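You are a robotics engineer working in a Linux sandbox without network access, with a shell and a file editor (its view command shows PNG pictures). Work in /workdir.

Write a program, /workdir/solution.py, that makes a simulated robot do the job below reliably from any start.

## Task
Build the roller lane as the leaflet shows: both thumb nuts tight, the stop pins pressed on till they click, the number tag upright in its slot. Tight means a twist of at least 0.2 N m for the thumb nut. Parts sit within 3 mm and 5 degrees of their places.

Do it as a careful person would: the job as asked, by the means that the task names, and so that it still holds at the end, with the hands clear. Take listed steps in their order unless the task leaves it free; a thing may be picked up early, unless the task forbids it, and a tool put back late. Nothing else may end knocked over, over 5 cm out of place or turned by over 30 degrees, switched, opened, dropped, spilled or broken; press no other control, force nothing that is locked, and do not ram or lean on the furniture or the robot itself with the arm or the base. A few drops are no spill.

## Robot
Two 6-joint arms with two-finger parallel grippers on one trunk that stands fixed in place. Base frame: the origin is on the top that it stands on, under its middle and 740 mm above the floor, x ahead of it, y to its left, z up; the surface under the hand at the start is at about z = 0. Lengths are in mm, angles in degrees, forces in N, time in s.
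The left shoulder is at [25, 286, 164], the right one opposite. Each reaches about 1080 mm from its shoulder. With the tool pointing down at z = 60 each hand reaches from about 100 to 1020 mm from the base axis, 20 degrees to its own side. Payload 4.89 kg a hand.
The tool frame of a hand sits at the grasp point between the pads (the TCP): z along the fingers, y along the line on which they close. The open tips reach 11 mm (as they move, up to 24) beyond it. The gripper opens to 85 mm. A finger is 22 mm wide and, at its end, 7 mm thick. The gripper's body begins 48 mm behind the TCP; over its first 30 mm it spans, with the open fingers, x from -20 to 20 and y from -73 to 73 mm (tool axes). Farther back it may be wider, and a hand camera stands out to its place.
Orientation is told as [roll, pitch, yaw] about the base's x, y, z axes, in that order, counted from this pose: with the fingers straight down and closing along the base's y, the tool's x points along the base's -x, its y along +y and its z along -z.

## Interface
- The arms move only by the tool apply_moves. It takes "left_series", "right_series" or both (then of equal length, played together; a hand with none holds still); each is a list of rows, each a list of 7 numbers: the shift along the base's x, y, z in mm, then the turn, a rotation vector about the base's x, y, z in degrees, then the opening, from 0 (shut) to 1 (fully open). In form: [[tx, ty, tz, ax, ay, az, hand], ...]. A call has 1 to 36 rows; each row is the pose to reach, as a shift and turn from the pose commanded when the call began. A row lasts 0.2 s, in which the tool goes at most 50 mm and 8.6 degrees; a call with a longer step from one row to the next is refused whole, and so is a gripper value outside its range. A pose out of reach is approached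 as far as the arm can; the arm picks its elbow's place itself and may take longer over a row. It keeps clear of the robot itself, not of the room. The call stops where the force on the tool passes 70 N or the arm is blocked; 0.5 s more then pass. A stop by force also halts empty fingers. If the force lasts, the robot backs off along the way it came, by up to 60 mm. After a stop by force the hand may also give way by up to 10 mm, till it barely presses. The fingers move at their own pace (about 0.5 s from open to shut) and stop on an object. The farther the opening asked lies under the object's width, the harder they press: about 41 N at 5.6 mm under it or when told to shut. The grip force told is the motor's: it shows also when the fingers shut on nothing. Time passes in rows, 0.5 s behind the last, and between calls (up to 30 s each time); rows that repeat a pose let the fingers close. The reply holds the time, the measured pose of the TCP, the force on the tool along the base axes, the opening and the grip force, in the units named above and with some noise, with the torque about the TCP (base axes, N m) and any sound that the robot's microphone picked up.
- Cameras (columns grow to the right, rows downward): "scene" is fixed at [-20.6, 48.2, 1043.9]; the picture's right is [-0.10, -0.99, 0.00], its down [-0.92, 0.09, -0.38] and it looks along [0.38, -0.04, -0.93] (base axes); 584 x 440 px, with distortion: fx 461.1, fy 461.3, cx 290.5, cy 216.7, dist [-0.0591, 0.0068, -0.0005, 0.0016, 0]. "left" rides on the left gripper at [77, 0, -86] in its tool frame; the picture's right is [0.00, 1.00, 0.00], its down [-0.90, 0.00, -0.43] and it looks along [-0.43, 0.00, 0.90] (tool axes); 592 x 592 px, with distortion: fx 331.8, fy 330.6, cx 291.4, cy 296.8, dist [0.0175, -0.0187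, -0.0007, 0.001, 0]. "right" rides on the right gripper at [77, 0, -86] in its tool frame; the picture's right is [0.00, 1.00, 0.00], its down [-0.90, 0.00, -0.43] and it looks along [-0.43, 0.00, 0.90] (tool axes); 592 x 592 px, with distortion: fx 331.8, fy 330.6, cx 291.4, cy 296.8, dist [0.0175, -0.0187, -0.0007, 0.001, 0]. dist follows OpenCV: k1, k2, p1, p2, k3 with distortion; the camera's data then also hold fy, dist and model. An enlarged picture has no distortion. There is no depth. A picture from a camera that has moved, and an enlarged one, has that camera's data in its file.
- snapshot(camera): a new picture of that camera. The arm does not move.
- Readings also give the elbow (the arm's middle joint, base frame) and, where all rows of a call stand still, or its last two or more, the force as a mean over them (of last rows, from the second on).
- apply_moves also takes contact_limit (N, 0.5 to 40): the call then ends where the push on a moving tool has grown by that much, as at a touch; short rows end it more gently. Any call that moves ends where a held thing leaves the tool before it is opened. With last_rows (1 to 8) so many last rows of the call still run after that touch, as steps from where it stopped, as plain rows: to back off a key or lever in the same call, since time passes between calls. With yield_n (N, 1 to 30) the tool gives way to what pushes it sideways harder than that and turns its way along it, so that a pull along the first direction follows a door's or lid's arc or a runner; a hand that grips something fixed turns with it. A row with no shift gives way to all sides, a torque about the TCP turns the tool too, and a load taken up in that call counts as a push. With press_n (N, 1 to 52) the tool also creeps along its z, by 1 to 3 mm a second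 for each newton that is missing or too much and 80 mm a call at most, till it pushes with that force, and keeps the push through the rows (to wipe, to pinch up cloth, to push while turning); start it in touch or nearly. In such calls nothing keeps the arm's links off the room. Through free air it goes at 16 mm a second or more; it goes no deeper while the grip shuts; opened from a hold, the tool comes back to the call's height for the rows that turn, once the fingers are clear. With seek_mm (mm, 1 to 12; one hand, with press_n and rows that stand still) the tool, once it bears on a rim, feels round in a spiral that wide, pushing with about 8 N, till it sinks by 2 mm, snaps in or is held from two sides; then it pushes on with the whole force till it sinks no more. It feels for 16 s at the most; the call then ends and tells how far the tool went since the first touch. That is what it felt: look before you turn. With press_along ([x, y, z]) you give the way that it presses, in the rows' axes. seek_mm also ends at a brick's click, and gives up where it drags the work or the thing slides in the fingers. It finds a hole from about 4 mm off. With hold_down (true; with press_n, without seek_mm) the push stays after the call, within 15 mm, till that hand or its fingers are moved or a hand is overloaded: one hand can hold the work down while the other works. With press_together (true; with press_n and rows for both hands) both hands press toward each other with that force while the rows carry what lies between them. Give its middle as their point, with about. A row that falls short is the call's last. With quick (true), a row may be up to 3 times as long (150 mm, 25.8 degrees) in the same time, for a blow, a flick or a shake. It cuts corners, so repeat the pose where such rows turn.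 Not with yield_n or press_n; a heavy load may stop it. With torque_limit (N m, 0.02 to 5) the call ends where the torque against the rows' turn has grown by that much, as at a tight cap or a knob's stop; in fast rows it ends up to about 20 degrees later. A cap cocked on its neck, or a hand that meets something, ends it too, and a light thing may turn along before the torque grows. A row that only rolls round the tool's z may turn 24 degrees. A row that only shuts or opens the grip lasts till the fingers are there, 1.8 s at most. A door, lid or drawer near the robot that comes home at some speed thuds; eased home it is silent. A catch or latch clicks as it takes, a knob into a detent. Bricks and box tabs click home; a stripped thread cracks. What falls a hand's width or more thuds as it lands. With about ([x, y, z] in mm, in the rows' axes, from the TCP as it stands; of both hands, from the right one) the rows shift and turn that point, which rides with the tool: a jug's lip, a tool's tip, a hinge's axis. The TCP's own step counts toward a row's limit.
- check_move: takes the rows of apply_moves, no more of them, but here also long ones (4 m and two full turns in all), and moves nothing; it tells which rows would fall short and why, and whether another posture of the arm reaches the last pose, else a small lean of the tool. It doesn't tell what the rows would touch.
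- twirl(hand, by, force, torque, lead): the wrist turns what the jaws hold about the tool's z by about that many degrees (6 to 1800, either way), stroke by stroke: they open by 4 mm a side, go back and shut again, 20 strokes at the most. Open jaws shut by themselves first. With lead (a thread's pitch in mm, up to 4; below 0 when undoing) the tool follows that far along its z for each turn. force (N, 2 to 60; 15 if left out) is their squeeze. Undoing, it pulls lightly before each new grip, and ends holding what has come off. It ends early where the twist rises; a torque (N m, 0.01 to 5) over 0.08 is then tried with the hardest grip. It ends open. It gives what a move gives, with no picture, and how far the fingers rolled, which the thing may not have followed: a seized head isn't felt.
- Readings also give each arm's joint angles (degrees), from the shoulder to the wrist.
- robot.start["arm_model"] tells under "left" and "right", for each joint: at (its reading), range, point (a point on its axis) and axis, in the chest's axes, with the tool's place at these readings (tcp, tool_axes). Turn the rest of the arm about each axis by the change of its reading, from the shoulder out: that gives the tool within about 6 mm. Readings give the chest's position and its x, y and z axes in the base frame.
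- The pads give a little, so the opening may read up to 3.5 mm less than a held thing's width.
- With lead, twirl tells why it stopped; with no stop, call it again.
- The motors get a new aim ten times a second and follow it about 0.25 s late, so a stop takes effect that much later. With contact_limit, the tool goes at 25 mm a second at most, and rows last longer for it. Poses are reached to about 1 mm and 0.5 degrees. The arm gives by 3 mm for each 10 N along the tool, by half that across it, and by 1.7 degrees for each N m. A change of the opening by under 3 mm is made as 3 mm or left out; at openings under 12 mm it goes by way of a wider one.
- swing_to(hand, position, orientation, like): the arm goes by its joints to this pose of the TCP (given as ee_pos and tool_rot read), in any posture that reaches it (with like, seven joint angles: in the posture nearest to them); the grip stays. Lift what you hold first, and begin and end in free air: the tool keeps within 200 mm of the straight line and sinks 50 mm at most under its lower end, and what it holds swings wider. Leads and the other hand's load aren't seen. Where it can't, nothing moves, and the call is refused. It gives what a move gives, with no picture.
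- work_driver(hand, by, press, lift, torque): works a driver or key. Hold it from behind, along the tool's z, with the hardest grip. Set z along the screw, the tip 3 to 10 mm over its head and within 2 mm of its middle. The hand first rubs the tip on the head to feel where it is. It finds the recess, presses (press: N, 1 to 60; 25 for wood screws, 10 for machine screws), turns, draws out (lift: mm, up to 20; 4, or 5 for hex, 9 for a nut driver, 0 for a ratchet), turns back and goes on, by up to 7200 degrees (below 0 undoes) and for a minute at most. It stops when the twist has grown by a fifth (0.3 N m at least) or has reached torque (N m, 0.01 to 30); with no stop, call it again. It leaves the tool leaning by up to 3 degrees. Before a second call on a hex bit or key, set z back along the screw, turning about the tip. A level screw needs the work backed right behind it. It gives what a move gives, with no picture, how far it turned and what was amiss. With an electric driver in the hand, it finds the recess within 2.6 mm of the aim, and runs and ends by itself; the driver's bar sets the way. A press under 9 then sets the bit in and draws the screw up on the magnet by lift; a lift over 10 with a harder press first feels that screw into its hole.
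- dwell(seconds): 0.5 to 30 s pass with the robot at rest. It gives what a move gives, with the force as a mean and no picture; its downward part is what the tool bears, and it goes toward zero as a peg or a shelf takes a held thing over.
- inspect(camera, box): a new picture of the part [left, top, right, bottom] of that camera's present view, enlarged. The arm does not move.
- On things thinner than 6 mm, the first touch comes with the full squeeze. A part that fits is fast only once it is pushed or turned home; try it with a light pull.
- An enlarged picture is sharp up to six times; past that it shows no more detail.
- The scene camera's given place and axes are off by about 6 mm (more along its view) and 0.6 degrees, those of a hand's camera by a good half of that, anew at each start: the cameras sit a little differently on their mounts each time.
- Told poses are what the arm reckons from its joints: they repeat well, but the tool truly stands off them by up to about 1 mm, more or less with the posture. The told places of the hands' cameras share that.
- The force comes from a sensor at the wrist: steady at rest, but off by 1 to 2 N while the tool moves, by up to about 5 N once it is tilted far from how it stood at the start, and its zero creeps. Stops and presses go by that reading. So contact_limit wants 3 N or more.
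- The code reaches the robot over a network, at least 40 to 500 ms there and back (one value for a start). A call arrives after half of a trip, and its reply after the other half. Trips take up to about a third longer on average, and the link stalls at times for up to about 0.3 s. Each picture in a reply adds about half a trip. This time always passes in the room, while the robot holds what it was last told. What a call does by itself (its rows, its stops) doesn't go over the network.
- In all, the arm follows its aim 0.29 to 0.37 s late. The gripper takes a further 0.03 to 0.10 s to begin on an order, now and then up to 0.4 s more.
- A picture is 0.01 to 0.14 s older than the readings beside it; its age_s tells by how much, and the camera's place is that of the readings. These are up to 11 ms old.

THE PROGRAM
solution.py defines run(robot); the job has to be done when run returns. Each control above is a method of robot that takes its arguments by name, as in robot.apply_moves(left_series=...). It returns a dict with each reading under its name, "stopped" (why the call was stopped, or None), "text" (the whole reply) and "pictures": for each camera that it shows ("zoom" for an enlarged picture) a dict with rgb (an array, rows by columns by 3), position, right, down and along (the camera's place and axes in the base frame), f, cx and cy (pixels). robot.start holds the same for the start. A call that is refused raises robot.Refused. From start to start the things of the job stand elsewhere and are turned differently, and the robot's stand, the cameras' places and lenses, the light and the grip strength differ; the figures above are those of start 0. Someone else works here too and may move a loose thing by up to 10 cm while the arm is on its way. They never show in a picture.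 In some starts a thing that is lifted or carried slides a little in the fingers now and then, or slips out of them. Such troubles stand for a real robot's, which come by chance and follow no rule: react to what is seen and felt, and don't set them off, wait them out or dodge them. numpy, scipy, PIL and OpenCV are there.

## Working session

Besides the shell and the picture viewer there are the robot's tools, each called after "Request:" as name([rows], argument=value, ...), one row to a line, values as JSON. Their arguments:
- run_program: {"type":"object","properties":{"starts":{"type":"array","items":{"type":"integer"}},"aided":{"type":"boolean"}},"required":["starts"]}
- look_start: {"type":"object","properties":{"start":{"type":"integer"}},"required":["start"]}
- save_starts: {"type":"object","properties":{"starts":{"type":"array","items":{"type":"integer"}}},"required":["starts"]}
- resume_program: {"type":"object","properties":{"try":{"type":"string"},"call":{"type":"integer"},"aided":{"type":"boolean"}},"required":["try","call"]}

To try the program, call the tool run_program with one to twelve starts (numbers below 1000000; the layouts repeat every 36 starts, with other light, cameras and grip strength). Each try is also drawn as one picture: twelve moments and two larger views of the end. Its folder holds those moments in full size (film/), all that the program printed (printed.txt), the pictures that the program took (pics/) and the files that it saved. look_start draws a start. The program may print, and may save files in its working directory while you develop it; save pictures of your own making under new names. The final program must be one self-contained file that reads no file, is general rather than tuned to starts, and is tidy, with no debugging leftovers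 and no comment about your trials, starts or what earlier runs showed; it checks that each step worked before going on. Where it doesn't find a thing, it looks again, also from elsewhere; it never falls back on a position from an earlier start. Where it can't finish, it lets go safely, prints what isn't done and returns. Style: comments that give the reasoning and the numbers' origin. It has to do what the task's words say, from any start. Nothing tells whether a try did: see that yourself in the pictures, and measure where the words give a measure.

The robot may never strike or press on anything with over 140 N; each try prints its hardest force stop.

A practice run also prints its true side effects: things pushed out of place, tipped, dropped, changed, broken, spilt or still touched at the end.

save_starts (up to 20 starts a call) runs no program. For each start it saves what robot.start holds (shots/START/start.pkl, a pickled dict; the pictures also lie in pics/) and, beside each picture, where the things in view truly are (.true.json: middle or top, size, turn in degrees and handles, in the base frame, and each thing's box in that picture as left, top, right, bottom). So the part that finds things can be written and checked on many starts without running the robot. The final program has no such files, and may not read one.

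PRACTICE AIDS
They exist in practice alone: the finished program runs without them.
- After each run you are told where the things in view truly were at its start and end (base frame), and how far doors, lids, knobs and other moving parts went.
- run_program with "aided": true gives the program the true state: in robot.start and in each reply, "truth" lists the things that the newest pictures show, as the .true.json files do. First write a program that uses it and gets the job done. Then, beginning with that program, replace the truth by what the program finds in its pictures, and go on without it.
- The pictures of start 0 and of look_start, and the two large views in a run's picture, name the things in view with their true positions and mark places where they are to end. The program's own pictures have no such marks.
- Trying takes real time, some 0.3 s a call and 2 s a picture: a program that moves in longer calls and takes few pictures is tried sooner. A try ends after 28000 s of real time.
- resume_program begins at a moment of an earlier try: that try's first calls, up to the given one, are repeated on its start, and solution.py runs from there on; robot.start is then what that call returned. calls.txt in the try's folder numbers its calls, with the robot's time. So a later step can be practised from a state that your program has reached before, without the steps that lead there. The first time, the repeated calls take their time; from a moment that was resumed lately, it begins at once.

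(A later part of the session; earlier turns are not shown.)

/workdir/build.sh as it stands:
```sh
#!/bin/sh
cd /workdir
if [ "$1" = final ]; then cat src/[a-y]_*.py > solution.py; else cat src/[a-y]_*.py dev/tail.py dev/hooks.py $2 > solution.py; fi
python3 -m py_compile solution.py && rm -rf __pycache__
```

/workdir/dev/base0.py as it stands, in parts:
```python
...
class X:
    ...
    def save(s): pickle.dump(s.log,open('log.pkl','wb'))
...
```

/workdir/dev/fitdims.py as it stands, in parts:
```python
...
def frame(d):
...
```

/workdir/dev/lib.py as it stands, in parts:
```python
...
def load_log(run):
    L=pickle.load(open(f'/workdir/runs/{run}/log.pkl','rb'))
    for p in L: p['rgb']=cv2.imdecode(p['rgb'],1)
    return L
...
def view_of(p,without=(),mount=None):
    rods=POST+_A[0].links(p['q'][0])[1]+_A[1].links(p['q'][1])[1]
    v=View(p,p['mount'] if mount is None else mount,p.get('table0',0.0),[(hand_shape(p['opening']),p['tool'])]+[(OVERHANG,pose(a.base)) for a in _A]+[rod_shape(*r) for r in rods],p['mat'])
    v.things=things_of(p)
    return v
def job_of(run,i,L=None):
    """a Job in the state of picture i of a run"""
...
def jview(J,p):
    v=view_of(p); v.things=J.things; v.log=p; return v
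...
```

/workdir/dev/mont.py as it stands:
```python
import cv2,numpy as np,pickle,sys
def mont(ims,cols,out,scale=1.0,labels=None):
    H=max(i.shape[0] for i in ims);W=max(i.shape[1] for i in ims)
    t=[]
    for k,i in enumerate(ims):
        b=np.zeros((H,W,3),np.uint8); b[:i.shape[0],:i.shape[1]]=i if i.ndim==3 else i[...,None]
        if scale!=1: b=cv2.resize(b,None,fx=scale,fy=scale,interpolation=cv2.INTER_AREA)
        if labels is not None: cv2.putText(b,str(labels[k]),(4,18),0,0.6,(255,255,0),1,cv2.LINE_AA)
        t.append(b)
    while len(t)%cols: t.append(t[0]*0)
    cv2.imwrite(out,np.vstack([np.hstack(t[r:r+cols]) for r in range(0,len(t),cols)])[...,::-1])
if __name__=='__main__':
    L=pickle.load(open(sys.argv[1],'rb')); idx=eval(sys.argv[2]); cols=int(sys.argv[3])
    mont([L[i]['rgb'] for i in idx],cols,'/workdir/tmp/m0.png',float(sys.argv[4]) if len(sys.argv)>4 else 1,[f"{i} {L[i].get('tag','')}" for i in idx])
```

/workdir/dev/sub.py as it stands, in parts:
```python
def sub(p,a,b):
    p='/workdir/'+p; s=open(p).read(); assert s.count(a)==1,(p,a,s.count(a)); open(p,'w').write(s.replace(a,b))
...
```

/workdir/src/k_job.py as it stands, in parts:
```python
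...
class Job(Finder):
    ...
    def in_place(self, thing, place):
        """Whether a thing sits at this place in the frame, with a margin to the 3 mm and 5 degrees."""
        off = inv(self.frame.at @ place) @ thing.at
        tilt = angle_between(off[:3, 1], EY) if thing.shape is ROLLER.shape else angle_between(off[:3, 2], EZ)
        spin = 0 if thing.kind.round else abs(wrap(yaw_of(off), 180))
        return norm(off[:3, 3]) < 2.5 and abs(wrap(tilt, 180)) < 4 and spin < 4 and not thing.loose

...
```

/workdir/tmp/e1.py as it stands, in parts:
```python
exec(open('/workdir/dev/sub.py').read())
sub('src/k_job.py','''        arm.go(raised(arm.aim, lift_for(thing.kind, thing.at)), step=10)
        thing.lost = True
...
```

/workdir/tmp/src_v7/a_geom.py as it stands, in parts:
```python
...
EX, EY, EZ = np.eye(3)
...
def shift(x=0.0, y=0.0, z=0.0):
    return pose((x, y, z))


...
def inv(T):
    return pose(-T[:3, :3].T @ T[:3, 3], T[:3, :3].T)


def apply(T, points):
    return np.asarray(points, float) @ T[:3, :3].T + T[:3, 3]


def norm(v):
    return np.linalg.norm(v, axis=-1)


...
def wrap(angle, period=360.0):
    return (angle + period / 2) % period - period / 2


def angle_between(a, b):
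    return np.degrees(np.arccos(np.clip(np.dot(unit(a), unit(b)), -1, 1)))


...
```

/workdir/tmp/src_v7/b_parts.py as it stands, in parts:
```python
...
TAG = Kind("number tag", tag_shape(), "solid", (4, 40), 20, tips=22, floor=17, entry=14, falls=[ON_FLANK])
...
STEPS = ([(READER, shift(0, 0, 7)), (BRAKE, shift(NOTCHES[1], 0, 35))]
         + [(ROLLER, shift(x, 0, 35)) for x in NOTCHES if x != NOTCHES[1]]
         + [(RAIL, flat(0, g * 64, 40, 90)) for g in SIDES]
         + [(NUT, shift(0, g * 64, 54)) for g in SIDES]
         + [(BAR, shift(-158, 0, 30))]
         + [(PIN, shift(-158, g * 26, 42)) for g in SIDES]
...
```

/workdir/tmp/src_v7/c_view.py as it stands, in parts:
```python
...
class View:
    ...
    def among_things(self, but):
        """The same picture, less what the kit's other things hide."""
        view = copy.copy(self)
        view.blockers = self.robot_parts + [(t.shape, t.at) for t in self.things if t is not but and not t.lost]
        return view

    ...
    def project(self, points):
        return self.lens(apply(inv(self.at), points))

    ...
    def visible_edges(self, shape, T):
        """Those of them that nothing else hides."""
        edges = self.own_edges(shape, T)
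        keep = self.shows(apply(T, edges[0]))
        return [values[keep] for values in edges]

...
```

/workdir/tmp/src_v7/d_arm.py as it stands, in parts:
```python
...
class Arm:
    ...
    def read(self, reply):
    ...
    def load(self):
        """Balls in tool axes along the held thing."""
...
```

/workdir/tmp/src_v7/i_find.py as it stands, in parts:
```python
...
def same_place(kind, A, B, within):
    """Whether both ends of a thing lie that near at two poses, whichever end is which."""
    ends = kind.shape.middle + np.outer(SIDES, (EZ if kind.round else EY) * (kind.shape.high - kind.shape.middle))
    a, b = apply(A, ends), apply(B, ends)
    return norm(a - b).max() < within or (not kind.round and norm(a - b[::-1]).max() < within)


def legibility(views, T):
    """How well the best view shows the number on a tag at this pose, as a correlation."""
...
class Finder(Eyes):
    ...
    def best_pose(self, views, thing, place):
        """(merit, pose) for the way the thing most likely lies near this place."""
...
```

```bash
cd /workdir && cat dev/x10.py; cat dev/tail.py | head -40; sed -n 395,430p runs/057_start171/calls.txt | cut -c1-160; cat > dev/x12.py <<'EOF'


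def run(robot):
    r = robot.snapshot(camera="right")
    for t in r.get("truth", []):
        if "tag" in t["name"] or "frame" in t["name"]:
            print(t)
    r = robot.snapshot(camera="scene")
    for t in r.get("truth", []):
        if "tag" in t["name"] or "frame" in t["name"]:
            print(t)
EOF
./build.sh x dev/x12.py
```

```text
def _run(robot):
    """the pull test, with a pin that isn't home and with one whose click is masked"""
    rb=pickle.load(open('/workdir/shots/4/start.pkl','rb'))
    now=dict(robot.start); robot.start=rb
    job=Job(robot); arm=job.arm=job.arms[0]
    arm.read(now); arm.aim=arm.at; arm.asked=0; arm.heard=''
    arm.thing,arm.grip=Thing(PIN,np.eye(4)),upright_grips(PIN)[0]; arm.held=inv(arm.grip.tool)
    T=arm.at.copy(); send0=Arm.send; mode=['weak']
    def send(self,poses,opening=None,**k):
        if 'press_n' in k and mode[0]=='weak': k['press_n']=4
        r=send0(self,poses,opening,**k); print('  ',k,'dz %.1f'%(self.at-T)[2,3],'F %.1f'%self.force[2],self.heard,self.stopped[:70]); self.heard=''
        return r
    Arm.send=send
    for m in ('weak','masked'):
        mode[0]=m
        try: job.press_on(); print(m,'fast')
        except Trouble as t: print(m,t); job.lower(T,14,4)
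    job.let_go(50)


# ---- development only ----
import pickle, time, os, traceback
_LOG=[]; _T0=time.process_time(); _TR={}
np.set_printoptions(precision=2,suppress=True,linewidth=200)
def _say(*a):
    open('notes.txt','a').write(' '.join(str(round(float(x),2)) if isinstance(x,(float,np.floating)) else str(x) for x in a)+'\n')
class _Rb:
    def __init__(s,r): s._r=r; s.start=r.start; s.n=0; s.clock=0; s.last=None
    def __getattr__(s,k):
        f=getattr(s._r,k)
        if not callable(f): return f
        if k=='Refused': return f
        def g(**kw):
            r=f(**kw); s.n+=1; s.last=r; s.clock=r.get('clock',s.clock)
            if r.get('stopped') and k=='apply_moves' and 'changed by as much' not in r['stopped']: _say('   STOP call',s.n,r['stopped'][:90],r['left_ee_pos' if 'left_series' in kw else 'right_ee_pos'])
            if 'seek_mm' in kw: _say('   SEEK call',s.n,[l for l in r['text'].split('\n') if 'felt' in l or 'seek' in l or 'sank' in l or 'touch' in l][:2])
            if 'leant' in r.get('text',''): _say('   LEANT call',s.n,[l for l in r['text'].split('\n') if 'leant' in l])
            if r.get('heard'): _say('   HEARD call',s.n,r['heard'])
            return r
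        return g
def _note(self,*a,**k): _say('  [%d %.0fs]'%(self.robot.n,self.robot.clock),*a,*[f'{x}={np.round(v,2) if isinstance(v,(float,np.ndarray,np.floating)) else v}' for x,v in k.items()])
_look=Eyes.look
def look(self,arm,*a,**k):
    v=_look(self,arm,*a,**k); r=self.robot.last
    p=dict(r['pictures'][arm.name]); p.update(hand=arm.name,tool=arm.at,q=[x.q for x in self.arms],opening=arm.opening,truth=r.get('truth'),mount=arm.mount_error,mat=arm.mat,table0=arm.table,
        things=[(t.kind.name,t.at.copy(),False) for t in self.things],lost=[k for k,t in enumerate(self.things) if t.lost],held=[k for k,t in enumerate(self.things) if t is arm.thing],n=self.robot.n,fits=[],tag=traceback.extract_stack()[-2].name)
    v.log=p; p['i']=len(_LOG); _LOG.append(p); return v
Eyes.look=look
_SH={id(k.shape):k.name for k in (LANE,ROLLER_TRAY,HOLDER,READER,ROLLER,RAIL,NUT,BAR,PIN,TAG)}
_fit=fit
def fit(views,shape,T,*a,**k):
    R,q=_fit(views,shape,T,*a,**k)
    if len(views)==1:
        v=views[0]; v.log['fits'].append((_SH.get(id(shape)),R,q,v.visible_edges(shape,R)[1]))
    return R,q
def _wrap(cls,name,show):
    f=getattr(cls,name)
    def g(self,*a,**k):
395 1052.0 s apply_moves
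396 1055.9 s apply_moves
397 1057.6 s apply_moves
398 1058.8 s apply_moves
399 1060.5 s apply_moves
400 1060.8 s snapshot
401 1065.0 s apply_moves
402 1065.3 s snapshot
403 1068.7 s apply_moves
404 1070.0 s apply_moves
405 1074.8 s apply_moves
406 1076.6 s apply_moves
407 1077.9 s apply_moves
408 1079.2 s apply_moves
409 1081.1 s apply_moves
410 1084.4 s apply_moves
411 1084.7 s snapshot
412 1087.1 s apply_moves
413 1088.6 s apply_moves
414 1093.1 s apply_moves
415 1094.4 s apply_moves
416 1095.6 s apply_moves
417 1097.5 s apply_moves
418 1097.8 s snapshot
419 1103.7 s apply_moves
420 1106.0 s apply_moves
421 1106.3 s snapshot
422 1110.5 s apply_moves
423 1110.7 s snapshot
424 1114.9 s apply_moves
425 1115.1 s snapshot
426 1143.1 s apply_moves
427 1143.4 s snapshot
428 1145.0 s apply_moves
429 1146.2 s apply_moves
430 1151.1 s apply_moves
```

Request:
resume_program(try="057_start171", call=425, aided=true)

```text
start 171: the program ran to its end; ended at 1116 s after 2 calls; force stops 0; side effects: none; picture: runs/058_start171/film.png
truly, at the start (base frame, mm): lane frame middle [217.0, 72.0, 33.0], turned 94.0 degrees; tag reader middle [197.0, 469.0, 8.0], turned 89.0 degrees; lane roller middle [293.0, -167.0, 24.0], turned -103.0 degrees; brake roller middle [254.0, -330.0, 24.0], turned -103.0 degrees; lane roller middle [283.0, -207.0, 24.0], turned -103.0 degrees; lane roller middle [273.0, -248.0, 24.0], turned -103.0 degrees; lane roller middle [264.0, -289.0, 24.0], turned -103.0 degrees; lane roller middle [244.0, -371.0, 24.0], turned -103.0 degrees; guide rail middle [338.0, 26.0, 7.0], turned -90.0 degrees; guide rail middle [429.0, 36.0, 7.0], turned -93.0 degrees; stop bar middle [376.0, 309.0, 6.0], turned 46.0 degrees; number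 tag middle [238.0, 312.0, 24.0], turned -2.0 degrees; thumb nut middle [162.0, 323.0, 9.0], turned 8.0 degrees; stop pin middle [372.0, 124.0, 11.0], turned 38.0 degrees; thumb nut middle [297.0, 444.0, 9.0], turned -102.0 degrees; stop pin middle [360.0, 238.0, 11.0], turned 83.0 degrees
truly, at the end (base frame, mm): lane frame middle [216.0, 71.0, 33.0], turned 94.0 degrees; tag reader middle [215.0, 98.0, 15.0], turned -86.0 degrees; lane roller middle [216.0, 76.0, 35.0], turned -86.0 degrees; brake roller middle [219.0, 30.0, 35.0], turned -86.0 degrees; lane roller middle [212.0, 122.0, 35.0], turned -85.0 degrees; lane roller middle [210.0, 167.0, 35.0], turned -86.0 degrees; lane roller middle [223.0, -16.0, 35.0], turned 94.0 degrees; guide rail middle [277.0, 103.0, 47.0], turned -86.0 degrees; guide rail middle [150.0, 94.0, 47.0], turned -86.0 degrees; stop bar middle [225.0, -59.0, 36.0], turned -86.0 degrees; number tag middle [228.0, -94.0, 34.0], turned 4.0 degrees; stop pin middle [252.0, -57.0, 53.0], turned 29.0 degrees; thumb nut middle [278.0, 103.0, 62.0], turned -75.0 degrees; stop pin middle [200.0, -61.0, 53.0], turned 72.0 degrees; roller holder middle [269.0, -265.0, 14.0], turned -103.0 degrees; leaflet middle [565.0, 48.0, 133.0], turned -91.0 degrees
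{'name': 'lane frame', 'centre': [216.0, 71.0, 33.0], 'size': [355.0, 142.0, 66.0], 'yaw': 94.0, 'tilt': 0, 'foot_top_z': [0.0, 66.0]}
{'name': 'tag reader', 'centre': [215.0, 98.0, 15.0], 'size': [34.0, 50.0, 15.0], 'yaw': -86.0, 'tilt': 0, 'foot_top_z': [7.0, 22.0]}
{'name': 'number tag', 'centre': [228.0, -94.0, 34.0], 'size': [40.0, 4.0, 36.0], 'yaw': 4.0, 'tilt': 0, 'foot_top_z': [16.0, 52.0]}
{'name': 'lane frame', 'centre': [216.0, 71.0, 33.0], 'size': [355.0, 142.0, 66.0], 'yaw': 94.0, 'tilt': 0, 'foot_top_z': [0.0, 66.0]}
{'name': 'tag reader', 'centre': [215.0, 98.0, 15.0], 'size': [34.0, 50.0, 15.0], 'yaw': -86.0, 'tilt': 0, 'foot_top_z': [7.0, 22.0]}
{'name': 'number tag', 'centre': [228.0, -94.0, 34.0], 'size': [40.0, 4.0, 36.0], 'yaw': 4.0, 'tilt': 0, 'foot_top_z': [16.0, 52.0]}
```

```bash
cd /workdir && cat > dev/t57.py <<'EOF'
exec(open('/workdir/dev/lib.py').read())
run=sys.argv[1]; i=int(sys.argv[2])
L=load_log(run); J=job_of(run,i,L); e=L[i]['exam']; thing=J.things[e['thing']]
views=[jview(J,L[k]).among_things(but=thing) for k in range(i-e['n']+1,i+1)]
seat=J.frame.at@STEPS[-1][1]
_f=fit
def fit(views,shape,T,*a,**k):
    R,q=_f(views,shape,T,*a,**k); off=inv(seat)@R
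    print(a[0],apply(off,thing.shape.middle).round(1),off[2,:3].round(2),'q %.2f'%q,'leg %.2f'%legibility(views,R))
    return R,q
m,T=J.best_pose(views,thing,e['place']); print(m,inv(seat)@T)
tiles=[]
for P in (None,T,seat):
  row=[]
  for v in views:
    x,y=v.project(apply(seat,TAG.shape.middle)[None])[0]
    M=np.array([[5,0,200-5*x],[0,5,200-5*y]]); im=cv2.warpAffine(v.rgb,M,(400,400),flags=cv2.INTER_CUBIC)
    if P is not None:
        for p in v.visible_edges(TAG.shape,P)[1]: cv2.circle(im,tuple(int(round(c)) for c in M@np.r_[p,1]),2,(255,0,0),-1)
    row.append(im)
  tiles.append(np.hstack(row))
from PIL import Image
Image.fromarray(np.vstack(tiles)).save('tmp/tag.png')
EOF
python3 dev/t57.py 057_start171 64
```

```text
(2, 2, 2, np.float64(5.729577951308233), 8, np.float64(5.729577951308233)) [21.7  1.8 33.3] [ 0.03 -0.16  0.99] q 0.32 leg 0.40
(2, 2, 2, np.float64(5.729577951308233), 8, np.float64(5.729577951308233)) [23.5  1.9 33.7] [ 0.17 -0.16  0.97] q 0.38 leg 0.31
(2, 2, 2, np.float64(5.729577951308233), 8, np.float64(5.729577951308233)) [23.7  9.5 32.8] [ 0.17 -0.02  0.98] q 0.29 leg 0.13
(2, 2, 2, np.float64(5.729577951308233), 8, np.float64(5.729577951308233)) [108.8 -33.8   4.3] [-0.24  0.02  0.97] q 0.14 leg 0.11
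(2, 2, 2, np.float64(5.729577951308233), 8, np.float64(5.729577951308233)) [23.8 -3.8 31.5] [ 0.21 -0.1   0.97] q 0.25 leg 0.20
(2, 2, 2, np.float64(5.729577951308233), 8, np.float64(5.729577951308233)) [24.1  1.6 32.1] [ 0.22 -0.16  0.96] q 0.40 leg 0.35
(2, 2, 2, np.float64(5.729577951308233), 8, np.float64(5.729577951308233)) [ 7.   2.1 14. ] [-1.   -0.03  0.04] q 0.56 leg 0.35
(2, 2, 2, np.float64(5.729577951308233), 8, np.float64(5.729577951308233)) [ 7.5 51.2 11.8] [-1.    0.03  0.02] q 0.33 leg 0.00
(2, 2, 2, np.float64(5.729577951308233), 8, np.float64(5.729577951308233)) [68.6 33.7 30.1] [-0.99 -0.08  0.08] q 0.26 leg 0.16
(2, 2, 2, np.float64(5.729577951308233), 8, np.float64(5.729577951308233)) [ 7.1 -6.5 12.4] [-0.97  0.14  0.2 ] q 0.00 leg 0.00
(2, 2, 2, np.float64(5.729577951308233), 8, np.float64(5.729577951308233)) [68.8 34.5 29.4] [-0.99  0.13  0.09] q 0.17 leg 0.34
(2, 2, 2, np.float64(5.729577951308233), 8, np.float64(5.729577951308233)) [69.2 38.2 23.8] [-0.97 -0.14  0.18] q 0.25 leg 0.00
(2, 2, 2, np.float64(5.729577951308233), 8, np.float64(5.729577951308233)) [-0.9  1.1 17.9] [-0.08  0.03  1.  ] q 0.74 leg 0.81
(2, 2, 2, np.float64(5.729577951308233), 8, np.float64(5.729577951308233)) [21.8  1.3 32.3] [0.01 0.99 0.14] q 0.42 leg 0.00
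(2, 2, 2, np.float64(5.729577951308233), 8, np.float64(5.729577951308233)) [23.8  1.4 32.6] [0.18 0.97 0.14] q 0.37 leg 0.00
(2, 2, 2, np.float64(5.729577951308233), 8, np.float64(5.729577951308233)) [23.3 10.1 28.9] [ 0.17  0.98 -0.11] q 0.25 leg 0.00
(2, 2, 2, np.float64(5.729577951308233), 8, np.float64(5.729577951308233)) [110.3 -34.2  -1.8] [-0.4   0.91 -0.12] q 0.04 leg 0.00
(2, 2, 2, np.float64(5.729577951308233), 8, np.float64(5.729577951308233)) [24.9 -1.5 28.7] [0.25 0.95 0.2 ] q 0.38 leg 0.00
(2, 2, 2, np.float64(5.729577951308233), 8, np.float64(5.729577951308233)) [25.5  1.2 30.1] [0.26 0.95 0.15] q 0.38 leg 0.00
(2, 2, 2, np.float64(5.729577951308233), 8, np.float64(5.729577951308233)) [ 7.   2.2 13.8] [-1.    0.03 -0.03] q 0.54 leg 0.45
(2, 2, 2, np.float64(5.729577951308233), 8, np.float64(5.729577951308233)) [ 9.4 53.2  9.7] [-0.99  0.14 -0.02] q 0.16 leg 0.00
(2, 2, 2, np.float64(5.729577951308233), 8, np.float64(5.729577951308233)) [68.2 35.6 19.5] [-0.99  0.1   0.09] q 0.35 leg 0.00
(2, 2, 2, np.float64(5.729577951308233), 8, np.float64(5.729577951308233)) [ 8.6 -5.1 12.4] [-0.97  0.2  -0.14] q 0.00 leg 0.00
(2, 2, 2, np.float64(5.729577951308233), 8, np.float64(5.729577951308233)) [68.5 33.1 31.3] [-0.98  0.18 -0.11] q 0.26 leg 0.21
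(2, 2, 2, np.float64(5.729577951308233), 8, np.float64(5.729577951308233)) [70.9 39.5 15.8] [-0.96 -0.26 -0.12] q 0.08 leg 0.00
(1.5, 1.5, 1, 1, 1, 1) [ 0.5  0.5 17.9] [-0.  0.  1.] q 0.59 leg 0.86
1.1335536 [[ 1.    0.    0.08 -2.41]
 [-0.    1.   -0.03  1.65]
 [-0.08  0.03  1.   -0.06]
 [ 0.    0.    0.    1.  ]]
```

View /workdir/tmp/tag.png

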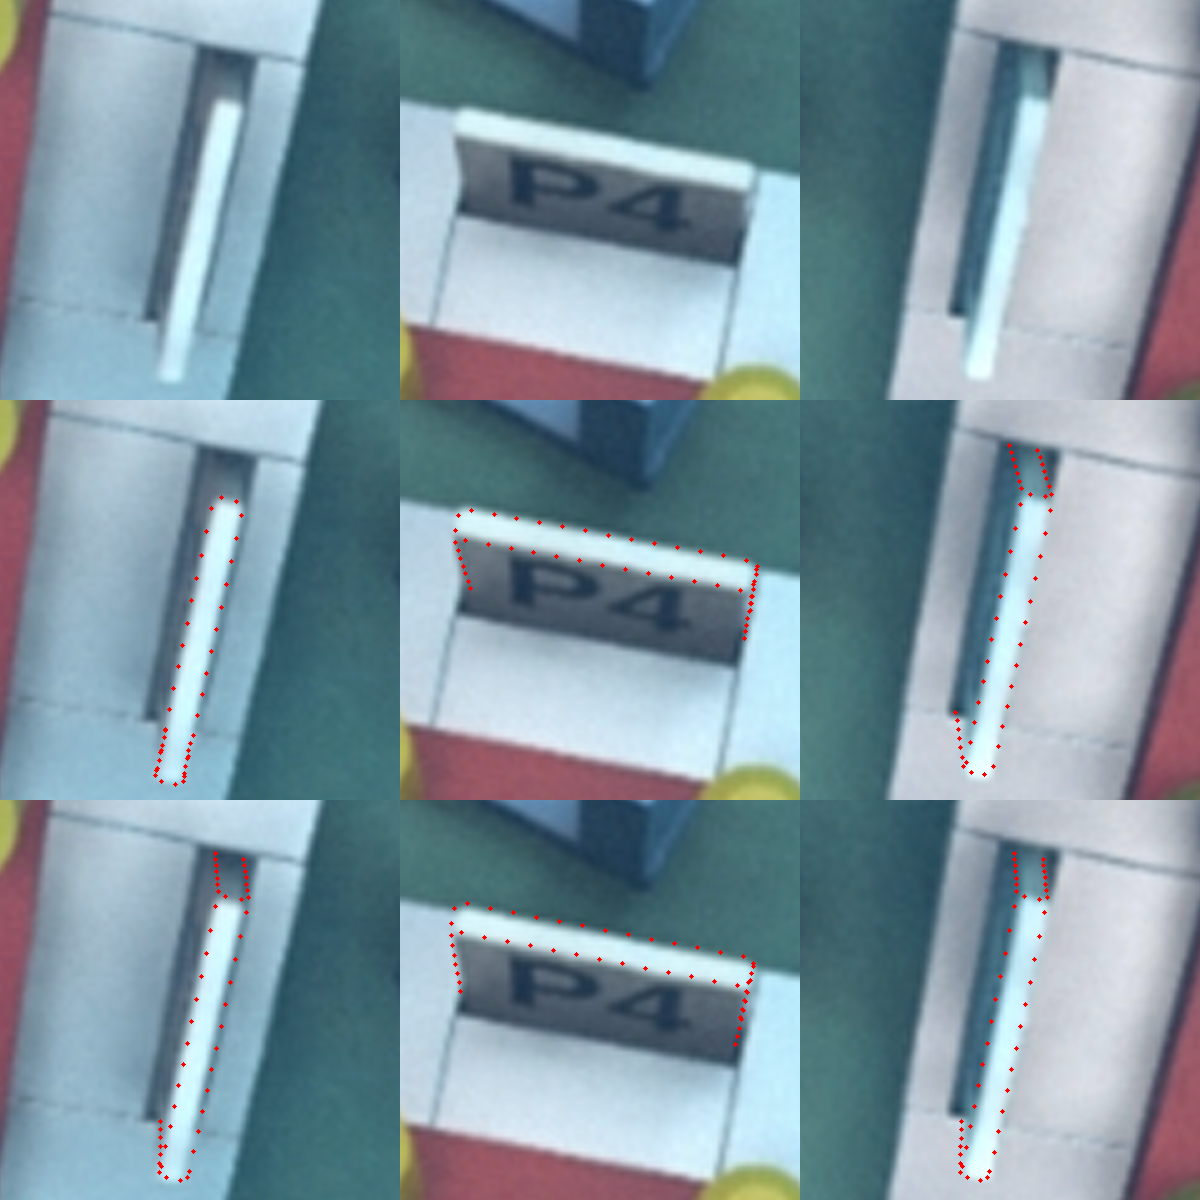

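```bash
cd /workdir && cp -r src tmp/src_v8 && cat src/g_plan.py
```

```text
# ----------------------------------------------------------------------------------------------
# Choosing an arm and a grip.
# ----------------------------------------------------------------------------------------------

TILTS = (0, 10, -10, 20, -20, 30, -30, 40, -40)  # about the closing line, to reach beside the robot's own links
CRUISE = 80.0  # a carried thing's underside passes 14 mm over the studs, the highest part of the kit
# Least clearance toward the robot, the kit and foreign things. The first and last may be below
# zero, since the robot's margins are mostly smaller than allowed for and the map errs to safety.
LEAST = np.array([-15, 0, -10])
HALF_FINGER = 11.0
CLOSE = 2.0  # mm; a finger can come down this close beside a measured thing


class Grip:
    """A way to hold a kind of thing, or to touch it with shut fingers; `tool` is the tool's pose
    in the thing's own axes."""

    def __init__(self, kind, tips, axes, cost=0.0, shut=False):
        self.kind, self.cost = kind, cost
        self.width = 0 if shut else kind.shape.extent(axes[:, 1])
        self.opening = 0 if shut else self.width + kind.slack
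        self.tool = pose(tips - tip_depth(self.width) * axes[:, 2], axes)


def upright_grips(kind):
    """Grips, the best first, by which an upright thing can be fitted."""
    found = []
    for tilt, (spin, slide, rise) in itertools.product(TILTS, [(0, 0, 0), *kind.others]):
        height = max(kind.tips + rise, kind.floor + HALF_FINGER * abs(np.sin(np.radians(tilt))))
        cost = abs(tilt) / 10 + abs(slide) / 30 + rise / 4 + spin / 45
        found.append(Grip(kind, (0, slide, height), tool_axes(90 + spin, tilt), cost))
    return sorted(found, key=lambda grip: grip.cost)


def other_grips(kind, before, after):
    """Grips, the best first, that take a thing from one way of resting to another.

    A fallen thing is turned about the closing line, by a hand that leans half that far at either
    end. If it is only to be moved, as when it has rolled up to something, either end will do too."""
    ups, found = (before[2, :3], after[2, :3]), []
    across = EX if abs(ups[0][2]) > 0.9 else unit(np.cross(ups[0], EZ))
    ways = [(across, 0)]
    if before is after:
        ways = itertools.product((across, np.cross(ups[0], across)), (0, 0.18, -0.18, 0.35, -0.35))
    for (closing, off_middle), lean, side in itertools.product(ways, (0, 8, -8, 20, -20, 35, -35), SIDES):
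        along, lengthwise = rot(lean * closing) @ -unit(sum(ups)), np.cross(ups[0], closing)
        axes = np.c_[np.cross(side * closing, along), side * closing, along]
        tips = kind.shape.middle + 7 * along + off_middle * kind.shape.extent(lengthwise) * lengthwise
        for up in ups:
            floor = kind.floor if up[2] > 0.99 else kind.shape.lowest(up)
            tips = tips + up * max(floor + HALF_FINGER * abs(axes[:, 0] @ up) - tips @ up, 0)
        if kind.shape.extent(closing) + kind.slack < WIDEST and max(along @ up for up in ups) < -0.3:
            found.append(Grip(kind, tips, axes, abs(lean) / 10 + 4 * abs(off_middle)))
    return sorted(found, key=lambda grip: grip.cost)


def lift_for(kind, at):
    return max(CRUISE - at[2, 3] - kind.shape.lowest(at[2, :3]), 25)


@dataclass
class Plan:
    cost: float
    arm: Arm
    thing: Thing
    grip: Grip
    start: np.ndarray  # the thing's pose where it lies, turned as the grip needs it
    end: np.ndarray  # and where it is to go
    stroke: float = 0.0  # how far the hand can turn a nut from there, in degrees
    final: bool = True  # else it only goes to another spot on the table


class Planner:
    def __init__(self, room):
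        self.room = room
        self.barred = []  # (arm, tool pose) that didn't work out

    def costs(self, arm, thing, places, grip, taking=False):
        """What it costs to come down on the thing at each of these poses; infinite if the hand can't.
        To take a thing, the fingers needn't open as far as to let it go."""
        opening = min(grip.opening, grip.width + 2 * CLOSE) if taking else grip.opening
        wanted = (20, 6 + (grip.opening - opening) / 2, 8)
        heights = np.linspace(0, lift_for(thing.kind, places[0]), 4)
        q = arm.joints([raised(P @ grip.tool, h) for P in places for h in heights]).reshape(len(places), -1, 6)
        cost = np.full(len(places), np.inf)
        reached = np.ptp(q, axis=1).max(1) < 60
        for by, T in self.barred:
            if by is arm:
                reached &= [np.hypot(*gap(P @ grip.tool, T)) > 5 for P in places]
        if reached.any():
            spare = self.room.clearance(arm, q[reached].reshape(-1, 6), opening, without=[thing])
            spare = spare.reshape(-1, len(heights), 3).min(1)
            cramped = np.maximum(wanted - spare, 0) @ (1 / 8, 1 / 2, 1 / 4) + abs(q[reached, 0, 5]) / 400
            cost[reached] = np.where((spare > LEAST).all(1), cramped, np.inf)
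        return cost

    def best_turn(self, arm, thing, at, grip, taking=False):
        """Of the poses that are the same to the thing, the cheapest for this grip: (cost, pose)."""
        places = [at @ turn(z=angle) for angle in (thing.kind.turns if abs(at[2, 2]) > 0.9 else [0])]
        cost = self.costs(arm, thing, places, grip, taking)
        return cost.min(), places[cost.argmin()]

    def leeway(self, thing, grip):
        """How the fingers best come down on a measured thing: (mm to spare, tool pose, opening).
        Where there is little room, one of them or both keep close to it."""
        slack, found = grip.opening - grip.width, []
        close = min(CLOSE, slack / 2)
        for left, right in ((slack / 2, slack / 2), (close, slack - close), (slack - close, close), (close, close)):
            T, opening = thing.at @ grip.tool @ shift(y=(right - left) / 2), grip.width + left + right
            balls = hand_balls(opening)
            points = apply(T, balls[:, :3])
            apart = np.minimum(self.room.from_things(points, [thing]), self.room.from_clutter(points) - LEAST[2])
            found.append((min((apart - balls[:, 3]).min(), CLOSE) - 0.5 * bool(found), T, opening))
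        return max(found, key=lambda way: way[0])

    def best_stroke(self, arm, nut, at, grip):
        """Where the hand turns a nut clockwise most freely: (cost, first pose, degrees)."""
        step, longest = 7.5, 18
        places = [at @ turn(z=-step * k) for k in range(round(360 / step) + longest)]
        cost = self.costs(arm, nut, places, grip)
        wrist = arm.joints([P @ grip.tool for P in places])[:, 5]
        cost[1:][abs(np.diff(wrist)) > 180] = np.inf  # the wrist can't pass its end
        best, k, n = min((cost[k:k + n + 1].max() + 3 * (longest / n - 1), k, n)
                         for n in range(4, longest + 1) for k in range(len(places) - longest))
        return best, places[k], n * step

    def direct(self, thing, at, target, arms):
        """The cheapest way to take the thing from `at` to the target in one grip, or None.

        arms: {arm: what using it costs}."""
        kind, best = thing.kind, None
        upright, rest = kind.rests[0], kind.rest_of(at)
        if rest is not upright and kind is not TAG:  # only a tag can't be stood on the table first
            return None
        grips = upright_grips(kind) if rest is upright else other_grips(kind, rest, upright)
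        for grip in grips[:1 if kind is NUT else None]:
            for arm, extra in arms.items():
                if best and best.cost <= grip.cost + extra:
                    continue
                first, start = self.best_turn(arm, thing, at, grip, taking=True)
                if first < np.inf:
                    second, *end = (self.best_stroke if kind is NUT else self.best_turn)(arm, thing, target, grip)
                    cost = first + second + grip.cost + extra
                    if cost < (best.cost if best else np.inf):
                        best = Plan(cost, arm, thing, grip, start, *end)
        return best

    def spots(self, arm, thing, grip, rest):
        """(cost, pose) on the bare table at which this arm can lay the thing down, the best first."""
        bare, shape = self.room.bare(thing), thing.shape
        outline = np.array([(x, y, z) for x in (shape.low[0], shape.high[0]) for z in (shape.low[2], shape.high[2])
                            for y in np.linspace(shape.low[1], shape.high[1], 9)])
        middles = GRID[::8, ::8][(bare[::8, ::8] > 25) & (GRID[::8, ::8, 0] > 100)]
        # Room around it counts most, then nearness to the line on which both arms work best.
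        extras = abs(middles[:, 0] - 400) / 150 + abs(middles[:, 1]) / 300 + norm(middles - thing.middle) / 400
        found = []
        for middle, extra in zip(middles, extras):
            places = [flat(*middle, yaw) @ rest for yaw in range(0, 360, 30)]
            free = np.array([bare[cells(apply(P, outline))].min() for P in places])
            cramped = np.where(free > 15, np.maximum(70 - free, 0) / 15, np.inf)
            found.append((extra + cramped.min(), places, extra + cramped))
        best = []
        for _, places, cost in sorted(found, key=lambda spot: spot[0])[:60]:
            cost = cost + self.costs(arm, thing, places, grip)
            if cost.min() < np.inf:
                best.append((cost.min(), places[cost.argmin()]))
        return sorted(best, key=lambda spot: spot[0])

    def takes(self, thing, at, arms, turning):
        """(cost, arm, grip, start, next rest) for all ways to take the thing up and, if wanted,
        turn it toward upright by a quarter turn at most."""
        kind = thing.kind
        before = after = kind.rest_of(at)
        if turning:
            after = kind.rests[0] if before[2, 2] > -0.5 else kind.rest_of(turn(*ON_SIDE))
        grips = other_grips(kind, before, after) + (upright_grips(kind) if before is kind.rests[0] else [])
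        found = []
        for grip, (arm, extra) in itertools.product(grips, arms.items()):
            cost, start = self.best_turn(arm, thing, at, grip, taking=True)
            if cost < np.inf:
                found.append((cost + grip.cost + extra, arm, grip, start, after))
        return sorted(found, key=lambda way: way[0])

    def by_table(self, thing, target, arms):
        """A move to a spot on the table from which the thing can go on, or None."""
        def onward(at):
            if thing.kind is TAG or at[2, 2] > 0.9:
                plan = self.direct(thing, at, target, arms)
                return plan.cost if plan else np.inf
            return min((way[0] for way in self.takes(thing, at, arms, True)), default=np.inf)

        ways = [(way[0] + 4 * (not turning), *way[1:]) for turning in (False, True)[:1 if thing.kind is TAG else 2]
                for way in self.takes(thing, thing.at, arms, turning)[:3]]
        for cost, arm, grip, start, rest in sorted(ways, key=lambda way: way[0]):
            ends = [(here + onward(end), end) for here, end in self.spots(arm, thing, grip, rest)[:8]]
            total, end = min(ends, key=lambda spot: spot[0], default=(np.inf, None))
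            if total < np.inf:
                return Plan(cost, arm, thing, grip, start, end, final=False)
        return None

    def drag(self, thing, arms):
        """For a long thing that lies too near to something for any grip: a move in which the shut
        fingertips press on its top and draw it aside, or None. `end` tells how far they go."""
        shape, plans = thing.shape, []
        if not thing.examined or shape.extent(EY) < WIDEST or self.takes(thing, thing.at, arms, False):
            return None
        up = thing.kind.rest_of(thing.at)[2, :3]
        top = shape.middle + up * (shape.extent(up) / 2 - 1)
        for side, hand, lead, arm in itertools.product(SIDES, SIDES, (8, 5, 2, -1, -3.5, -8), arms):
            out = side * np.cross(EY, up)
            grip = Grip(thing.kind, top - lead * out, np.c_[hand * out, hand * np.cross(out, up), -up], shut=True)
            # A roller goes half as far as the fingertips, and so falls back along them. They begin as
            # far behind its top as there is room, and end before it gets to their edge.
            stroke = 2 * (lead + HALF_FINGER - 2) if shape is ROLLER.shape else 20
            passed = apply(thing.at, np.vstack([shape.core + mm * out for mm in (10, 18, 26)]))
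            room = np.minimum(self.room.from_things(passed, [thing]), self.room.from_clutter(passed))
            if stroke > 8 and room.min() > 3:
                end = thing.at @ pose(stroke * out)
                cost = self.costs(arm, thing, [thing.at, end], grip).max() + arms[arm] - stroke / 8
                plans.append(Plan(cost, arm, thing, grip, thing.at, end, final=False))
        return min((plan for plan in plans if plan.cost < np.inf), key=lambda plan: plan.cost, default=None)

    def plan(self, things, target, arms):
        """The next move that brings one of these things to the target or nearer to it, or None."""
        for way in (lambda t: self.direct(t, t.at, target, arms), lambda t: self.by_table(t, target, arms),
                    lambda t: self.drag(t, arms)):
            plans = [plan for plan in map(way, things) if plan]
            if plans:
                return min(plans, key=lambda plan: plan.cost)
        return None
```

```bash
cd /workdir && cat > dev/t58.py <<'EOF'
exec(open('/workdir/dev/lib.py').read())
for run in sorted(glob.glob('runs/05*/log.pkl')+glob.glob('runs/04[4-9]*/log.pkl')):
    L=pickle.load(open(run,'rb'))
    for i,p in enumerate(L):
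        e=p.get('exam')
        if e and p['things'][e['thing']][0]=='number tag' and e['T'] is not None:
            F=p['things'][0][1]; off=inv(F@STEPS[-1][1])@e['T']
            if norm(off[:3,3])<12:
                top=shift(z=-36)@off@shift(z=36)
                print(run.split('/')[1],i,'foot',off[:3,3].round(1),'top',top[:3,3].round(1),'axis %.1f'%abs(wrap(angle_between(off[:3,1],EY),180)),'tilt %.1f'%angle_between(off[:3,2],EZ))
EOF
python3 dev/t58.py | awk '{print}' | tail -70
```

```text
044_start130 59 foot [ 0.2  1.1 -0.2] top [ 0.5  0.3 -0.2] axis 1.3 tilt 1.4
044_start135 64 foot [ 0.2 -0.6 -0.5] top [ 0.5 -0.5 -0.6] axis 0.3 tilt 0.5
047_start130 20 foot [ 0.   1.3 -1.6] top [ 0.3 -0.8 -1.7] axis 3.3 tilt 3.3
050_start136 66 foot [-0.3  0.  -0.4] top [-0.8  0.4 -0.4] axis 0.7 tilt 1.1
050_start137 59 foot [-0.1 -0.2 -0.6] top [-0.3 -0.4 -0.6] axis 0.5 tilt 0.5
050_start138 71 foot [-0.8 -0.1  0.4] top [-0.8 -0.3  0.4] axis 0.4 tilt 0.4
050_start139 63 foot [-0.1  0.7 -0.5] top [ 0.  -0.6 -0.5] axis 2.2 tilt 2.2
050_start141 59 foot [-0.2  0.2 -0.5] top [-0.1  0.2 -0.5] axis 0.1 tilt 0.1
050_start143 64 foot [-0.1 -0.4  0.4] top [-0.1 -0.6  0.4] axis 0.8 tilt 0.3
051_start144 59 foot [-0.2 -0.  -0.5] top [-0.1 -0.1 -0.5] axis 0.3 tilt 0.2
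051_start148 85 foot [-0.1 -0.4 -0.5] top [-0.2 -0.3 -0.5] axis 0.3 tilt 0.3
051_start150 59 foot [ 0.3  0.7 -0.7] top [-0.1  0.5 -0.7] axis 0.7 tilt 0.6
051_start151 64 foot [ 0.1  0.3 -0.2] top [-0.   0.1 -0.2] axis 0.5 tilt 0.3
051_start152 64 foot [-0.   0.1 -0.9] top [-0.2  0.  -0.9] axis 0.4 tilt 0.2
051_start153 59 foot [ 0.2  0.5 -0. ] top [ 0.2  0.6 -0. ] axis 0.7 tilt 0.2
054_start157 63 foot [-0.8  0.1 -0.4] top [-0.6 -0.  -0.4] axis 0.3 tilt 0.3
054_start158 77 foot [-0.2 -0.5 -0.3] top [-0.1 -0.  -0.3] axis 1.1 tilt 0.7
054_start159 59 foot [-0.9 -0.2 -0.4] top [-0.6 -0.  -0.4] axis 0.9 tilt 0.6
054_start160 64 foot [-0.5 -0.4 -0.3] top [-0.2 -0.4 -0.3] axis 0.1 tilt 0.4
054_start161 70 foot [-0.1 -0.3 -0. ] top [ 0.2  0.5 -0. ] axis 1.3 tilt 1.3
054_start162 59 foot [-0.4  0.4  0.3] top [-0.3  0.2  0.3] axis 0.4 tilt 0.3
056_start163 59 foot [-0.8 -0.3 -0.8] top [-0.4  0.4 -0.8] axis 1.1 tilt 1.2
056_start164 59 foot [-0.6 -0.2 -0.8] top [-0.6 -0.3 -0.8] axis 0.6 tilt 0.2
056_start165 63 foot [ 0.   0.2 -0.2] top [-0.2  0.3 -0.2] axis 1.1 tilt 0.4
056_start166 93 foot [-0.   0.1 -0.3] top [ 0.   0.1 -0.3] axis 0.4 tilt 0.1
056_start167 59 foot [ 0.7  1.2 -0.3] top [ 0.2  0.6 -0.4] axis 1.1 tilt 1.3
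056_start168 64 foot [-0.4  0.3  0.5] top [-0.3  0.7  0.5] axis 0.6 tilt 0.6
057_start169 64 foot [ 0.1 -0.4 -1. ] top [ 0.1 -0.3 -1. ] axis 0.5 tilt 0.1
057_start170 68 foot [-0.3 -0.7 -0.2] top [-0.1 -0.8 -0.2] axis 0.2 tilt 0.3
057_start171 64 foot [-2.4  1.6 -0.1] top [ 0.6  0.5 -0.2] axis 1.7 tilt 5.0
057_start171 70 foot [-2.5  1.4 -0.2] top [ 0.4  0.9 -0.4] axis 0.8 tilt 4.6
057_start171 76 foot [-2.4  1.6 -0.5] top [ 0.4  0.6 -0.6] axis 1.6 tilt 4.7
057_start171 82 foot [-3.5  1.2 -0.7] top [-0.1  1.1 -0.9] axis 0.2 tilt 5.5
057_start171 130 foot [1.  0.9 0. ] top [1.  0.9 0. ] axis 0.1 tilt 0.2
057_start172 68 foot [ 0.4  1.8 -0.4] top [-0.1  0.1 -0.4] axis 3.4 tilt 2.8
057_start173 59 foot [0.4 0.8 0.1] top [0.3 0.6 0.1] axis 0.8 tilt 0.4
057_start174 64 foot [-0.1  0.3  0.2] top [ 0.  -0.1  0.2] axis 1.1 tilt 0.6
```

```bash
cd /workdir && python3 - <<'EOF'
exec(open('/workdir/dev/sub.py').read())
sub('src/k_job.py','''        off = inv(self.frame.at @ place) @ thing.at
        tilt =''','''        if thing.kind is TAG:  # only its top shows well, and that stands 5 mm or more aside if it leans in the slot
            return same_place(TAG, thing.at @ shift(z=18), self.frame.at @ place @ shift(z=18), 3)
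        off = inv(self.frame.at @ place) @ thing.at
        tilt =''')
EOF
cat > dev/t59.py <<'EOF'
exec(open('/workdir/dev/lib.py').read())
run=sys.argv[1]; c=np.array(eval(sys.argv[2]),float); ids=[int(a) for a in sys.argv[3:]]
L=load_log(run); tiles=[]
for i in ids:
    v=view_of(L[i]); x,y=v.project(c[None])[0]
    M=np.array([[3.5,0,200-3.5*x],[0,3.5,200-3.5*y]]); tiles.append(cv2.warpAffine(v.rgb,M,(400,400),flags=cv2.INTER_CUBIC))
from PIL import Image
Image.fromarray(np.vstack([np.hstack(tiles[k:k+3]) for k in range(0,len(tiles),3)])).save('tmp/crop.png')
EOF
python3 dev/t59.py 057_start171 239,-121,17 84 85 86 103 104 105
```

```text
(no output)
```

View /workdir/tmp/crop.png

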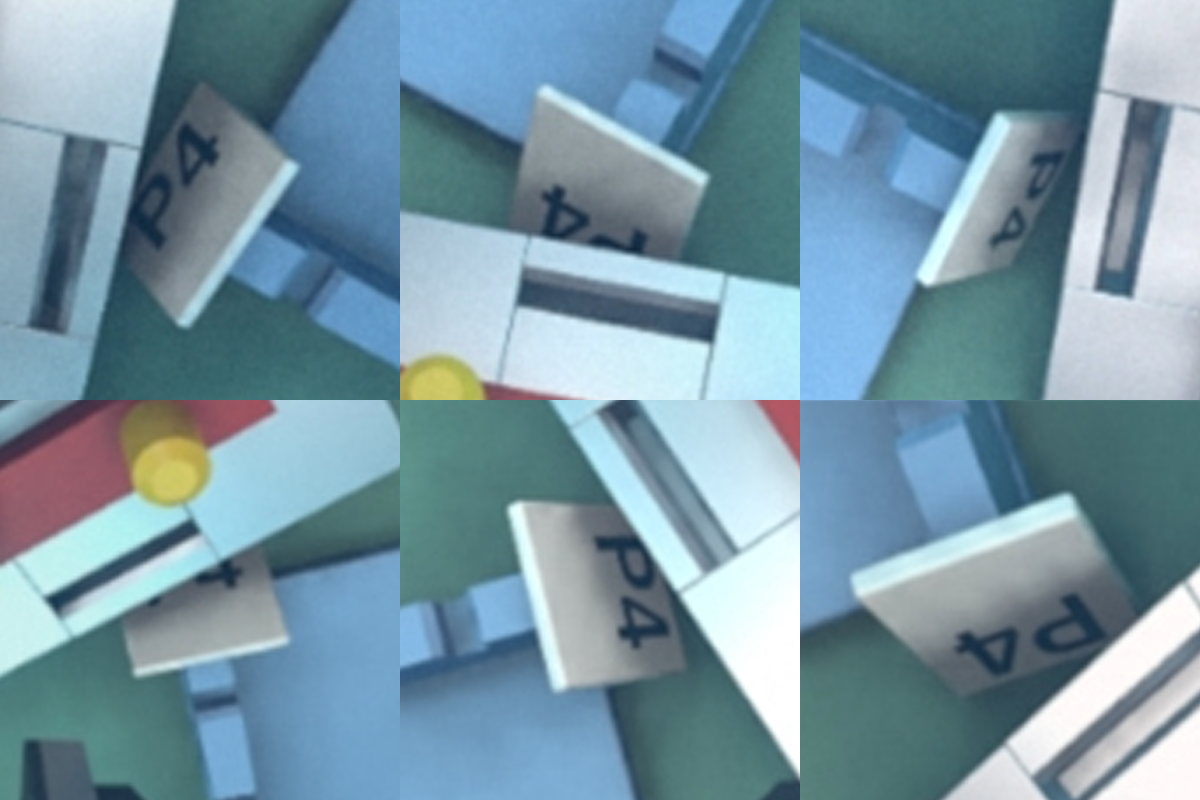

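```bash
cd /workdir && for r in runs/0[3-5]*; do [ -f $r/printed.txt ] && grep -q . $r/printed.txt && n=$(head -1 $r/calls.txt | cut -c1-20) && echo "$(basename $r): $(grep -v '^ *$' $r/printed.txt | cut -c1-70 | tr '\n' '|' | cut -c1-260)"; done | grep -i "slip\|Not done\|Stopped" | grep "^04[0-9]\|^05" | cut -c1-250 | tail -60
```

```text
041_start122: guide rail: it slipped out of the fingers|The lane is built.|
042_start129: guide rail: the fingers shut to 0 mm|number tag: it slipped out of the fingers|The lane is built.|
043_start130: thumb nut: it has come off the stud|thumb nut: it slipped out of the fingers|Stopped: no grip reaches both the thumb nut and its place|Not done: thumb nut not fitted; stop bar not fitted; stop pin not fitt|
043_start135: thumb nut: it slipped out of the fingers|thumb nut: it slipped out of the fingers|thumb nut: it slipped out of the fingers|thumb nut: it slipped out of the fingers|thumb nut: it slipped out of the fingers|Stopped: no grip reaches both t
054_start158: lane roller: it slipped out of the fingers|thumb nut: the fingers shut to 0 mm|stop pin: it slipped out of the fingers|The lane is built.|
056_start165: lane roller: it slipped out of the fingers|The lane is built.|
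056_start166: lane roller: it slipped out of the fingers|The lane is built.|
057_start171: number tag: it slipped out of the fingers|Stopped: no grip reaches both the number tag and its place|Not done: number tag not fitted|
```

```bash
cd /workdir && ls runs | wc -l; ls runs | cut -d_ -f1 | uniq -c | awk '{printf "%s:%s ",$2,$1}'; echo; grep -h -i "slip" runs/*/printed.txt | cut -c1-50 | sort | uniq -c; grep -l -i "tag: it slipped" runs/*/printed.txt; for r in runs/05[0-7]_*; do echo "$(basename $r): $(tr '\n' '|' < $r/printed.txt | cut -c1-230)"; done | grep -v ": The lane is built.|$"; grep "EXAM\|TROUBLE\|choose" runs/056_start166/notes.txt | head -30 | cut -c1-150
```

```text
170
003:1 004:1 005:1 006:1 007:1 008:1 009:2 010:2 011:1 012:12 013:1 014:1 015:8 016:6 017:1 018:1 019:1 020:2 021:1 022:1 023:2 024:10 025:1 026:1 027:3 028:1 029:3 030:6 031:10 032:1 033:11 034:1 035:1 036:2 037:2 038:1 039:1 040:6 041:5 042:6 043:6 044:2 045:1 046:1 047:1 048:1 049:1 050:6 051:6 052:4 053:1 054:6 055:1 056:6 057:6 058:1 
      1 failed guide rail it slipped out of the fingers
      2 guide rail: it slipped out of the fingers
     15 lane roller: it slipped out of the fingers
      2 number tag: it slipped out of the fingers
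      1 stop pin: it slipped out of the fingers
      1 tag reader: it slipped out of the fingers
      6 thumb nut: it slipped out of the fingers
runs/042_start129/printed.txt
runs/057_start171/printed.txt
050_start139: tag reader: the fingers shut to 0 mm|The lane is built.|
051_start148: stop pin: the fingers shut to 0 mm|stop pin: it stops 15 mm above its place|The lane is built.|
052_start148: 
052_start154: 
052_start155: 
052_start156: 
053_start148:    {'press_n': 4, 'press_along': [0, 0, -1]} dz -0.1 F 4.1  |   {'press_n': 4, 'press_along': [0, 0, -1]} dz -0.1 F 4.4  |   {'contact_limit': 5.0} dz 16.9 F -1.1  |   {'contact_limit': 5.0} dz 36.3 F -1.1  |   {} dz 61.5 F -0.6  
054_start157: guide rail: the fingers didn't get down beside it|The lane is built.|
054_start158: lane roller: it slipped out of the fingers|thumb nut: the fingers shut to 0 mm|stop pin: it slipped out of the fingers|The lane is built.|
054_start161: stop pin: the fingers shut to 0 mm|The lane is built.|
055_start152: start yaw 174.0 tool -156.9 torque -0.09|zero [np.float64(0.02), np.float64(0.02), np.float64(0.01), np.float64(0.0)] 174.0|171:8 168:10 167:15 167:12 166:7 166:4 166:9 164:11 162:11 160:25 157:14 155:21 153:23 151:15 151:20 151:2
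056_start165: lane roller: it slipped out of the fingers|The lane is built.|
056_start166: lane roller: it slipped out of the fingers|The lane is built.|
057_start170: thumb nut: the fingers shut to 0 mm|The lane is built.|
057_start171: number tag: it slipped out of the fingers|Stopped: no grip reaches both the number tag and its place|Not done: number tag not fitted|
057_start172: thumb nut: the fingers shut to 0 mm|The lane is built.|
  [31 91s] choose ===== tag reader right cost 2.32 tilt 0  
  [48 126s] choose ===== brake roller right cost 2.44 tilt 10  
  [65 159s] choose ===== lane roller right cost 2.33 tilt 10  
  [82 193s] choose ===== lane roller right cost 2.33 tilt 10  
  [91 213s] put TROUBLE it slipped out of the fingers
  [99 231s] EXAM #24 lane roller q 0.65 [ 323.2 -143.2   48.2] [-0.   -0.06  1.  ] cpu 31
  [128 343s] EXAM #34 lane roller q 0.51 [397.7 526.1   7.9] [0.   0.03 1.  ] cpu 13
  [134 363s] EXAM #37 lane roller q 0.49 [395.8 475.4   8.1] [-0.    0.03  1.  ] cpu 13
  [158 444s] EXAM #45 lane roller q 0.48 [538.8 614.    6.7] [-0. -0.  1.] cpu 22
  [167 491s] EXAM #48 lane roller q 0.37 [308.7  66.7  55. ] [-0.   -0.01  1.  ] cpu 27
  [176 540s] EXAM #51 lane roller q 0.66 [ 322.4 -143.9   48.2] [ 0.   -0.08  1.  ] cpu 32
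  [183 586s] EXAM #54 lane roller q 0.49 [ 267.  -378.    37.8] [-0.   -0.08  1.  ] cpu 13
  [183 586s] choose ===== lane roller left cost 0.26 tilt 3  
  [201 630s] choose ===== lane roller left cost 1.36 tilt 0  
  [218 662s] choose ===== lane roller left cost 1.37 tilt 0  
  [235 693s] choose ===== lane roller left cost 0.42 tilt 0  
  [254 733s] choose ===== guide rail left cost 1.95 tilt 0  
  [271 765s] choose ===== guide rail left cost 2.0 tilt 0  
  [288 795s] choose ===== thumb nut left cost 3.05 tilt 0 135.0 
  [355 1024s] choose ===== thumb nut right cost 4.55 tilt 0 135.0 
  [429 1264s] choose ===== stop bar right cost 4.94 tilt 10  
  [446 1297s] choose ===== stop pin right cost 2.48 tilt 0  
  [467 1335s] choose ===== stop pin right cost 2.47 tilt 0  
  [488 1375s] choose ===== number tag right cost 1.77 tilt 0  
  [513 1424s] EXAM #93 number tag q 1.17 [305.8 147.2  34. ] [-0.  0.  1.] cpu 25
```

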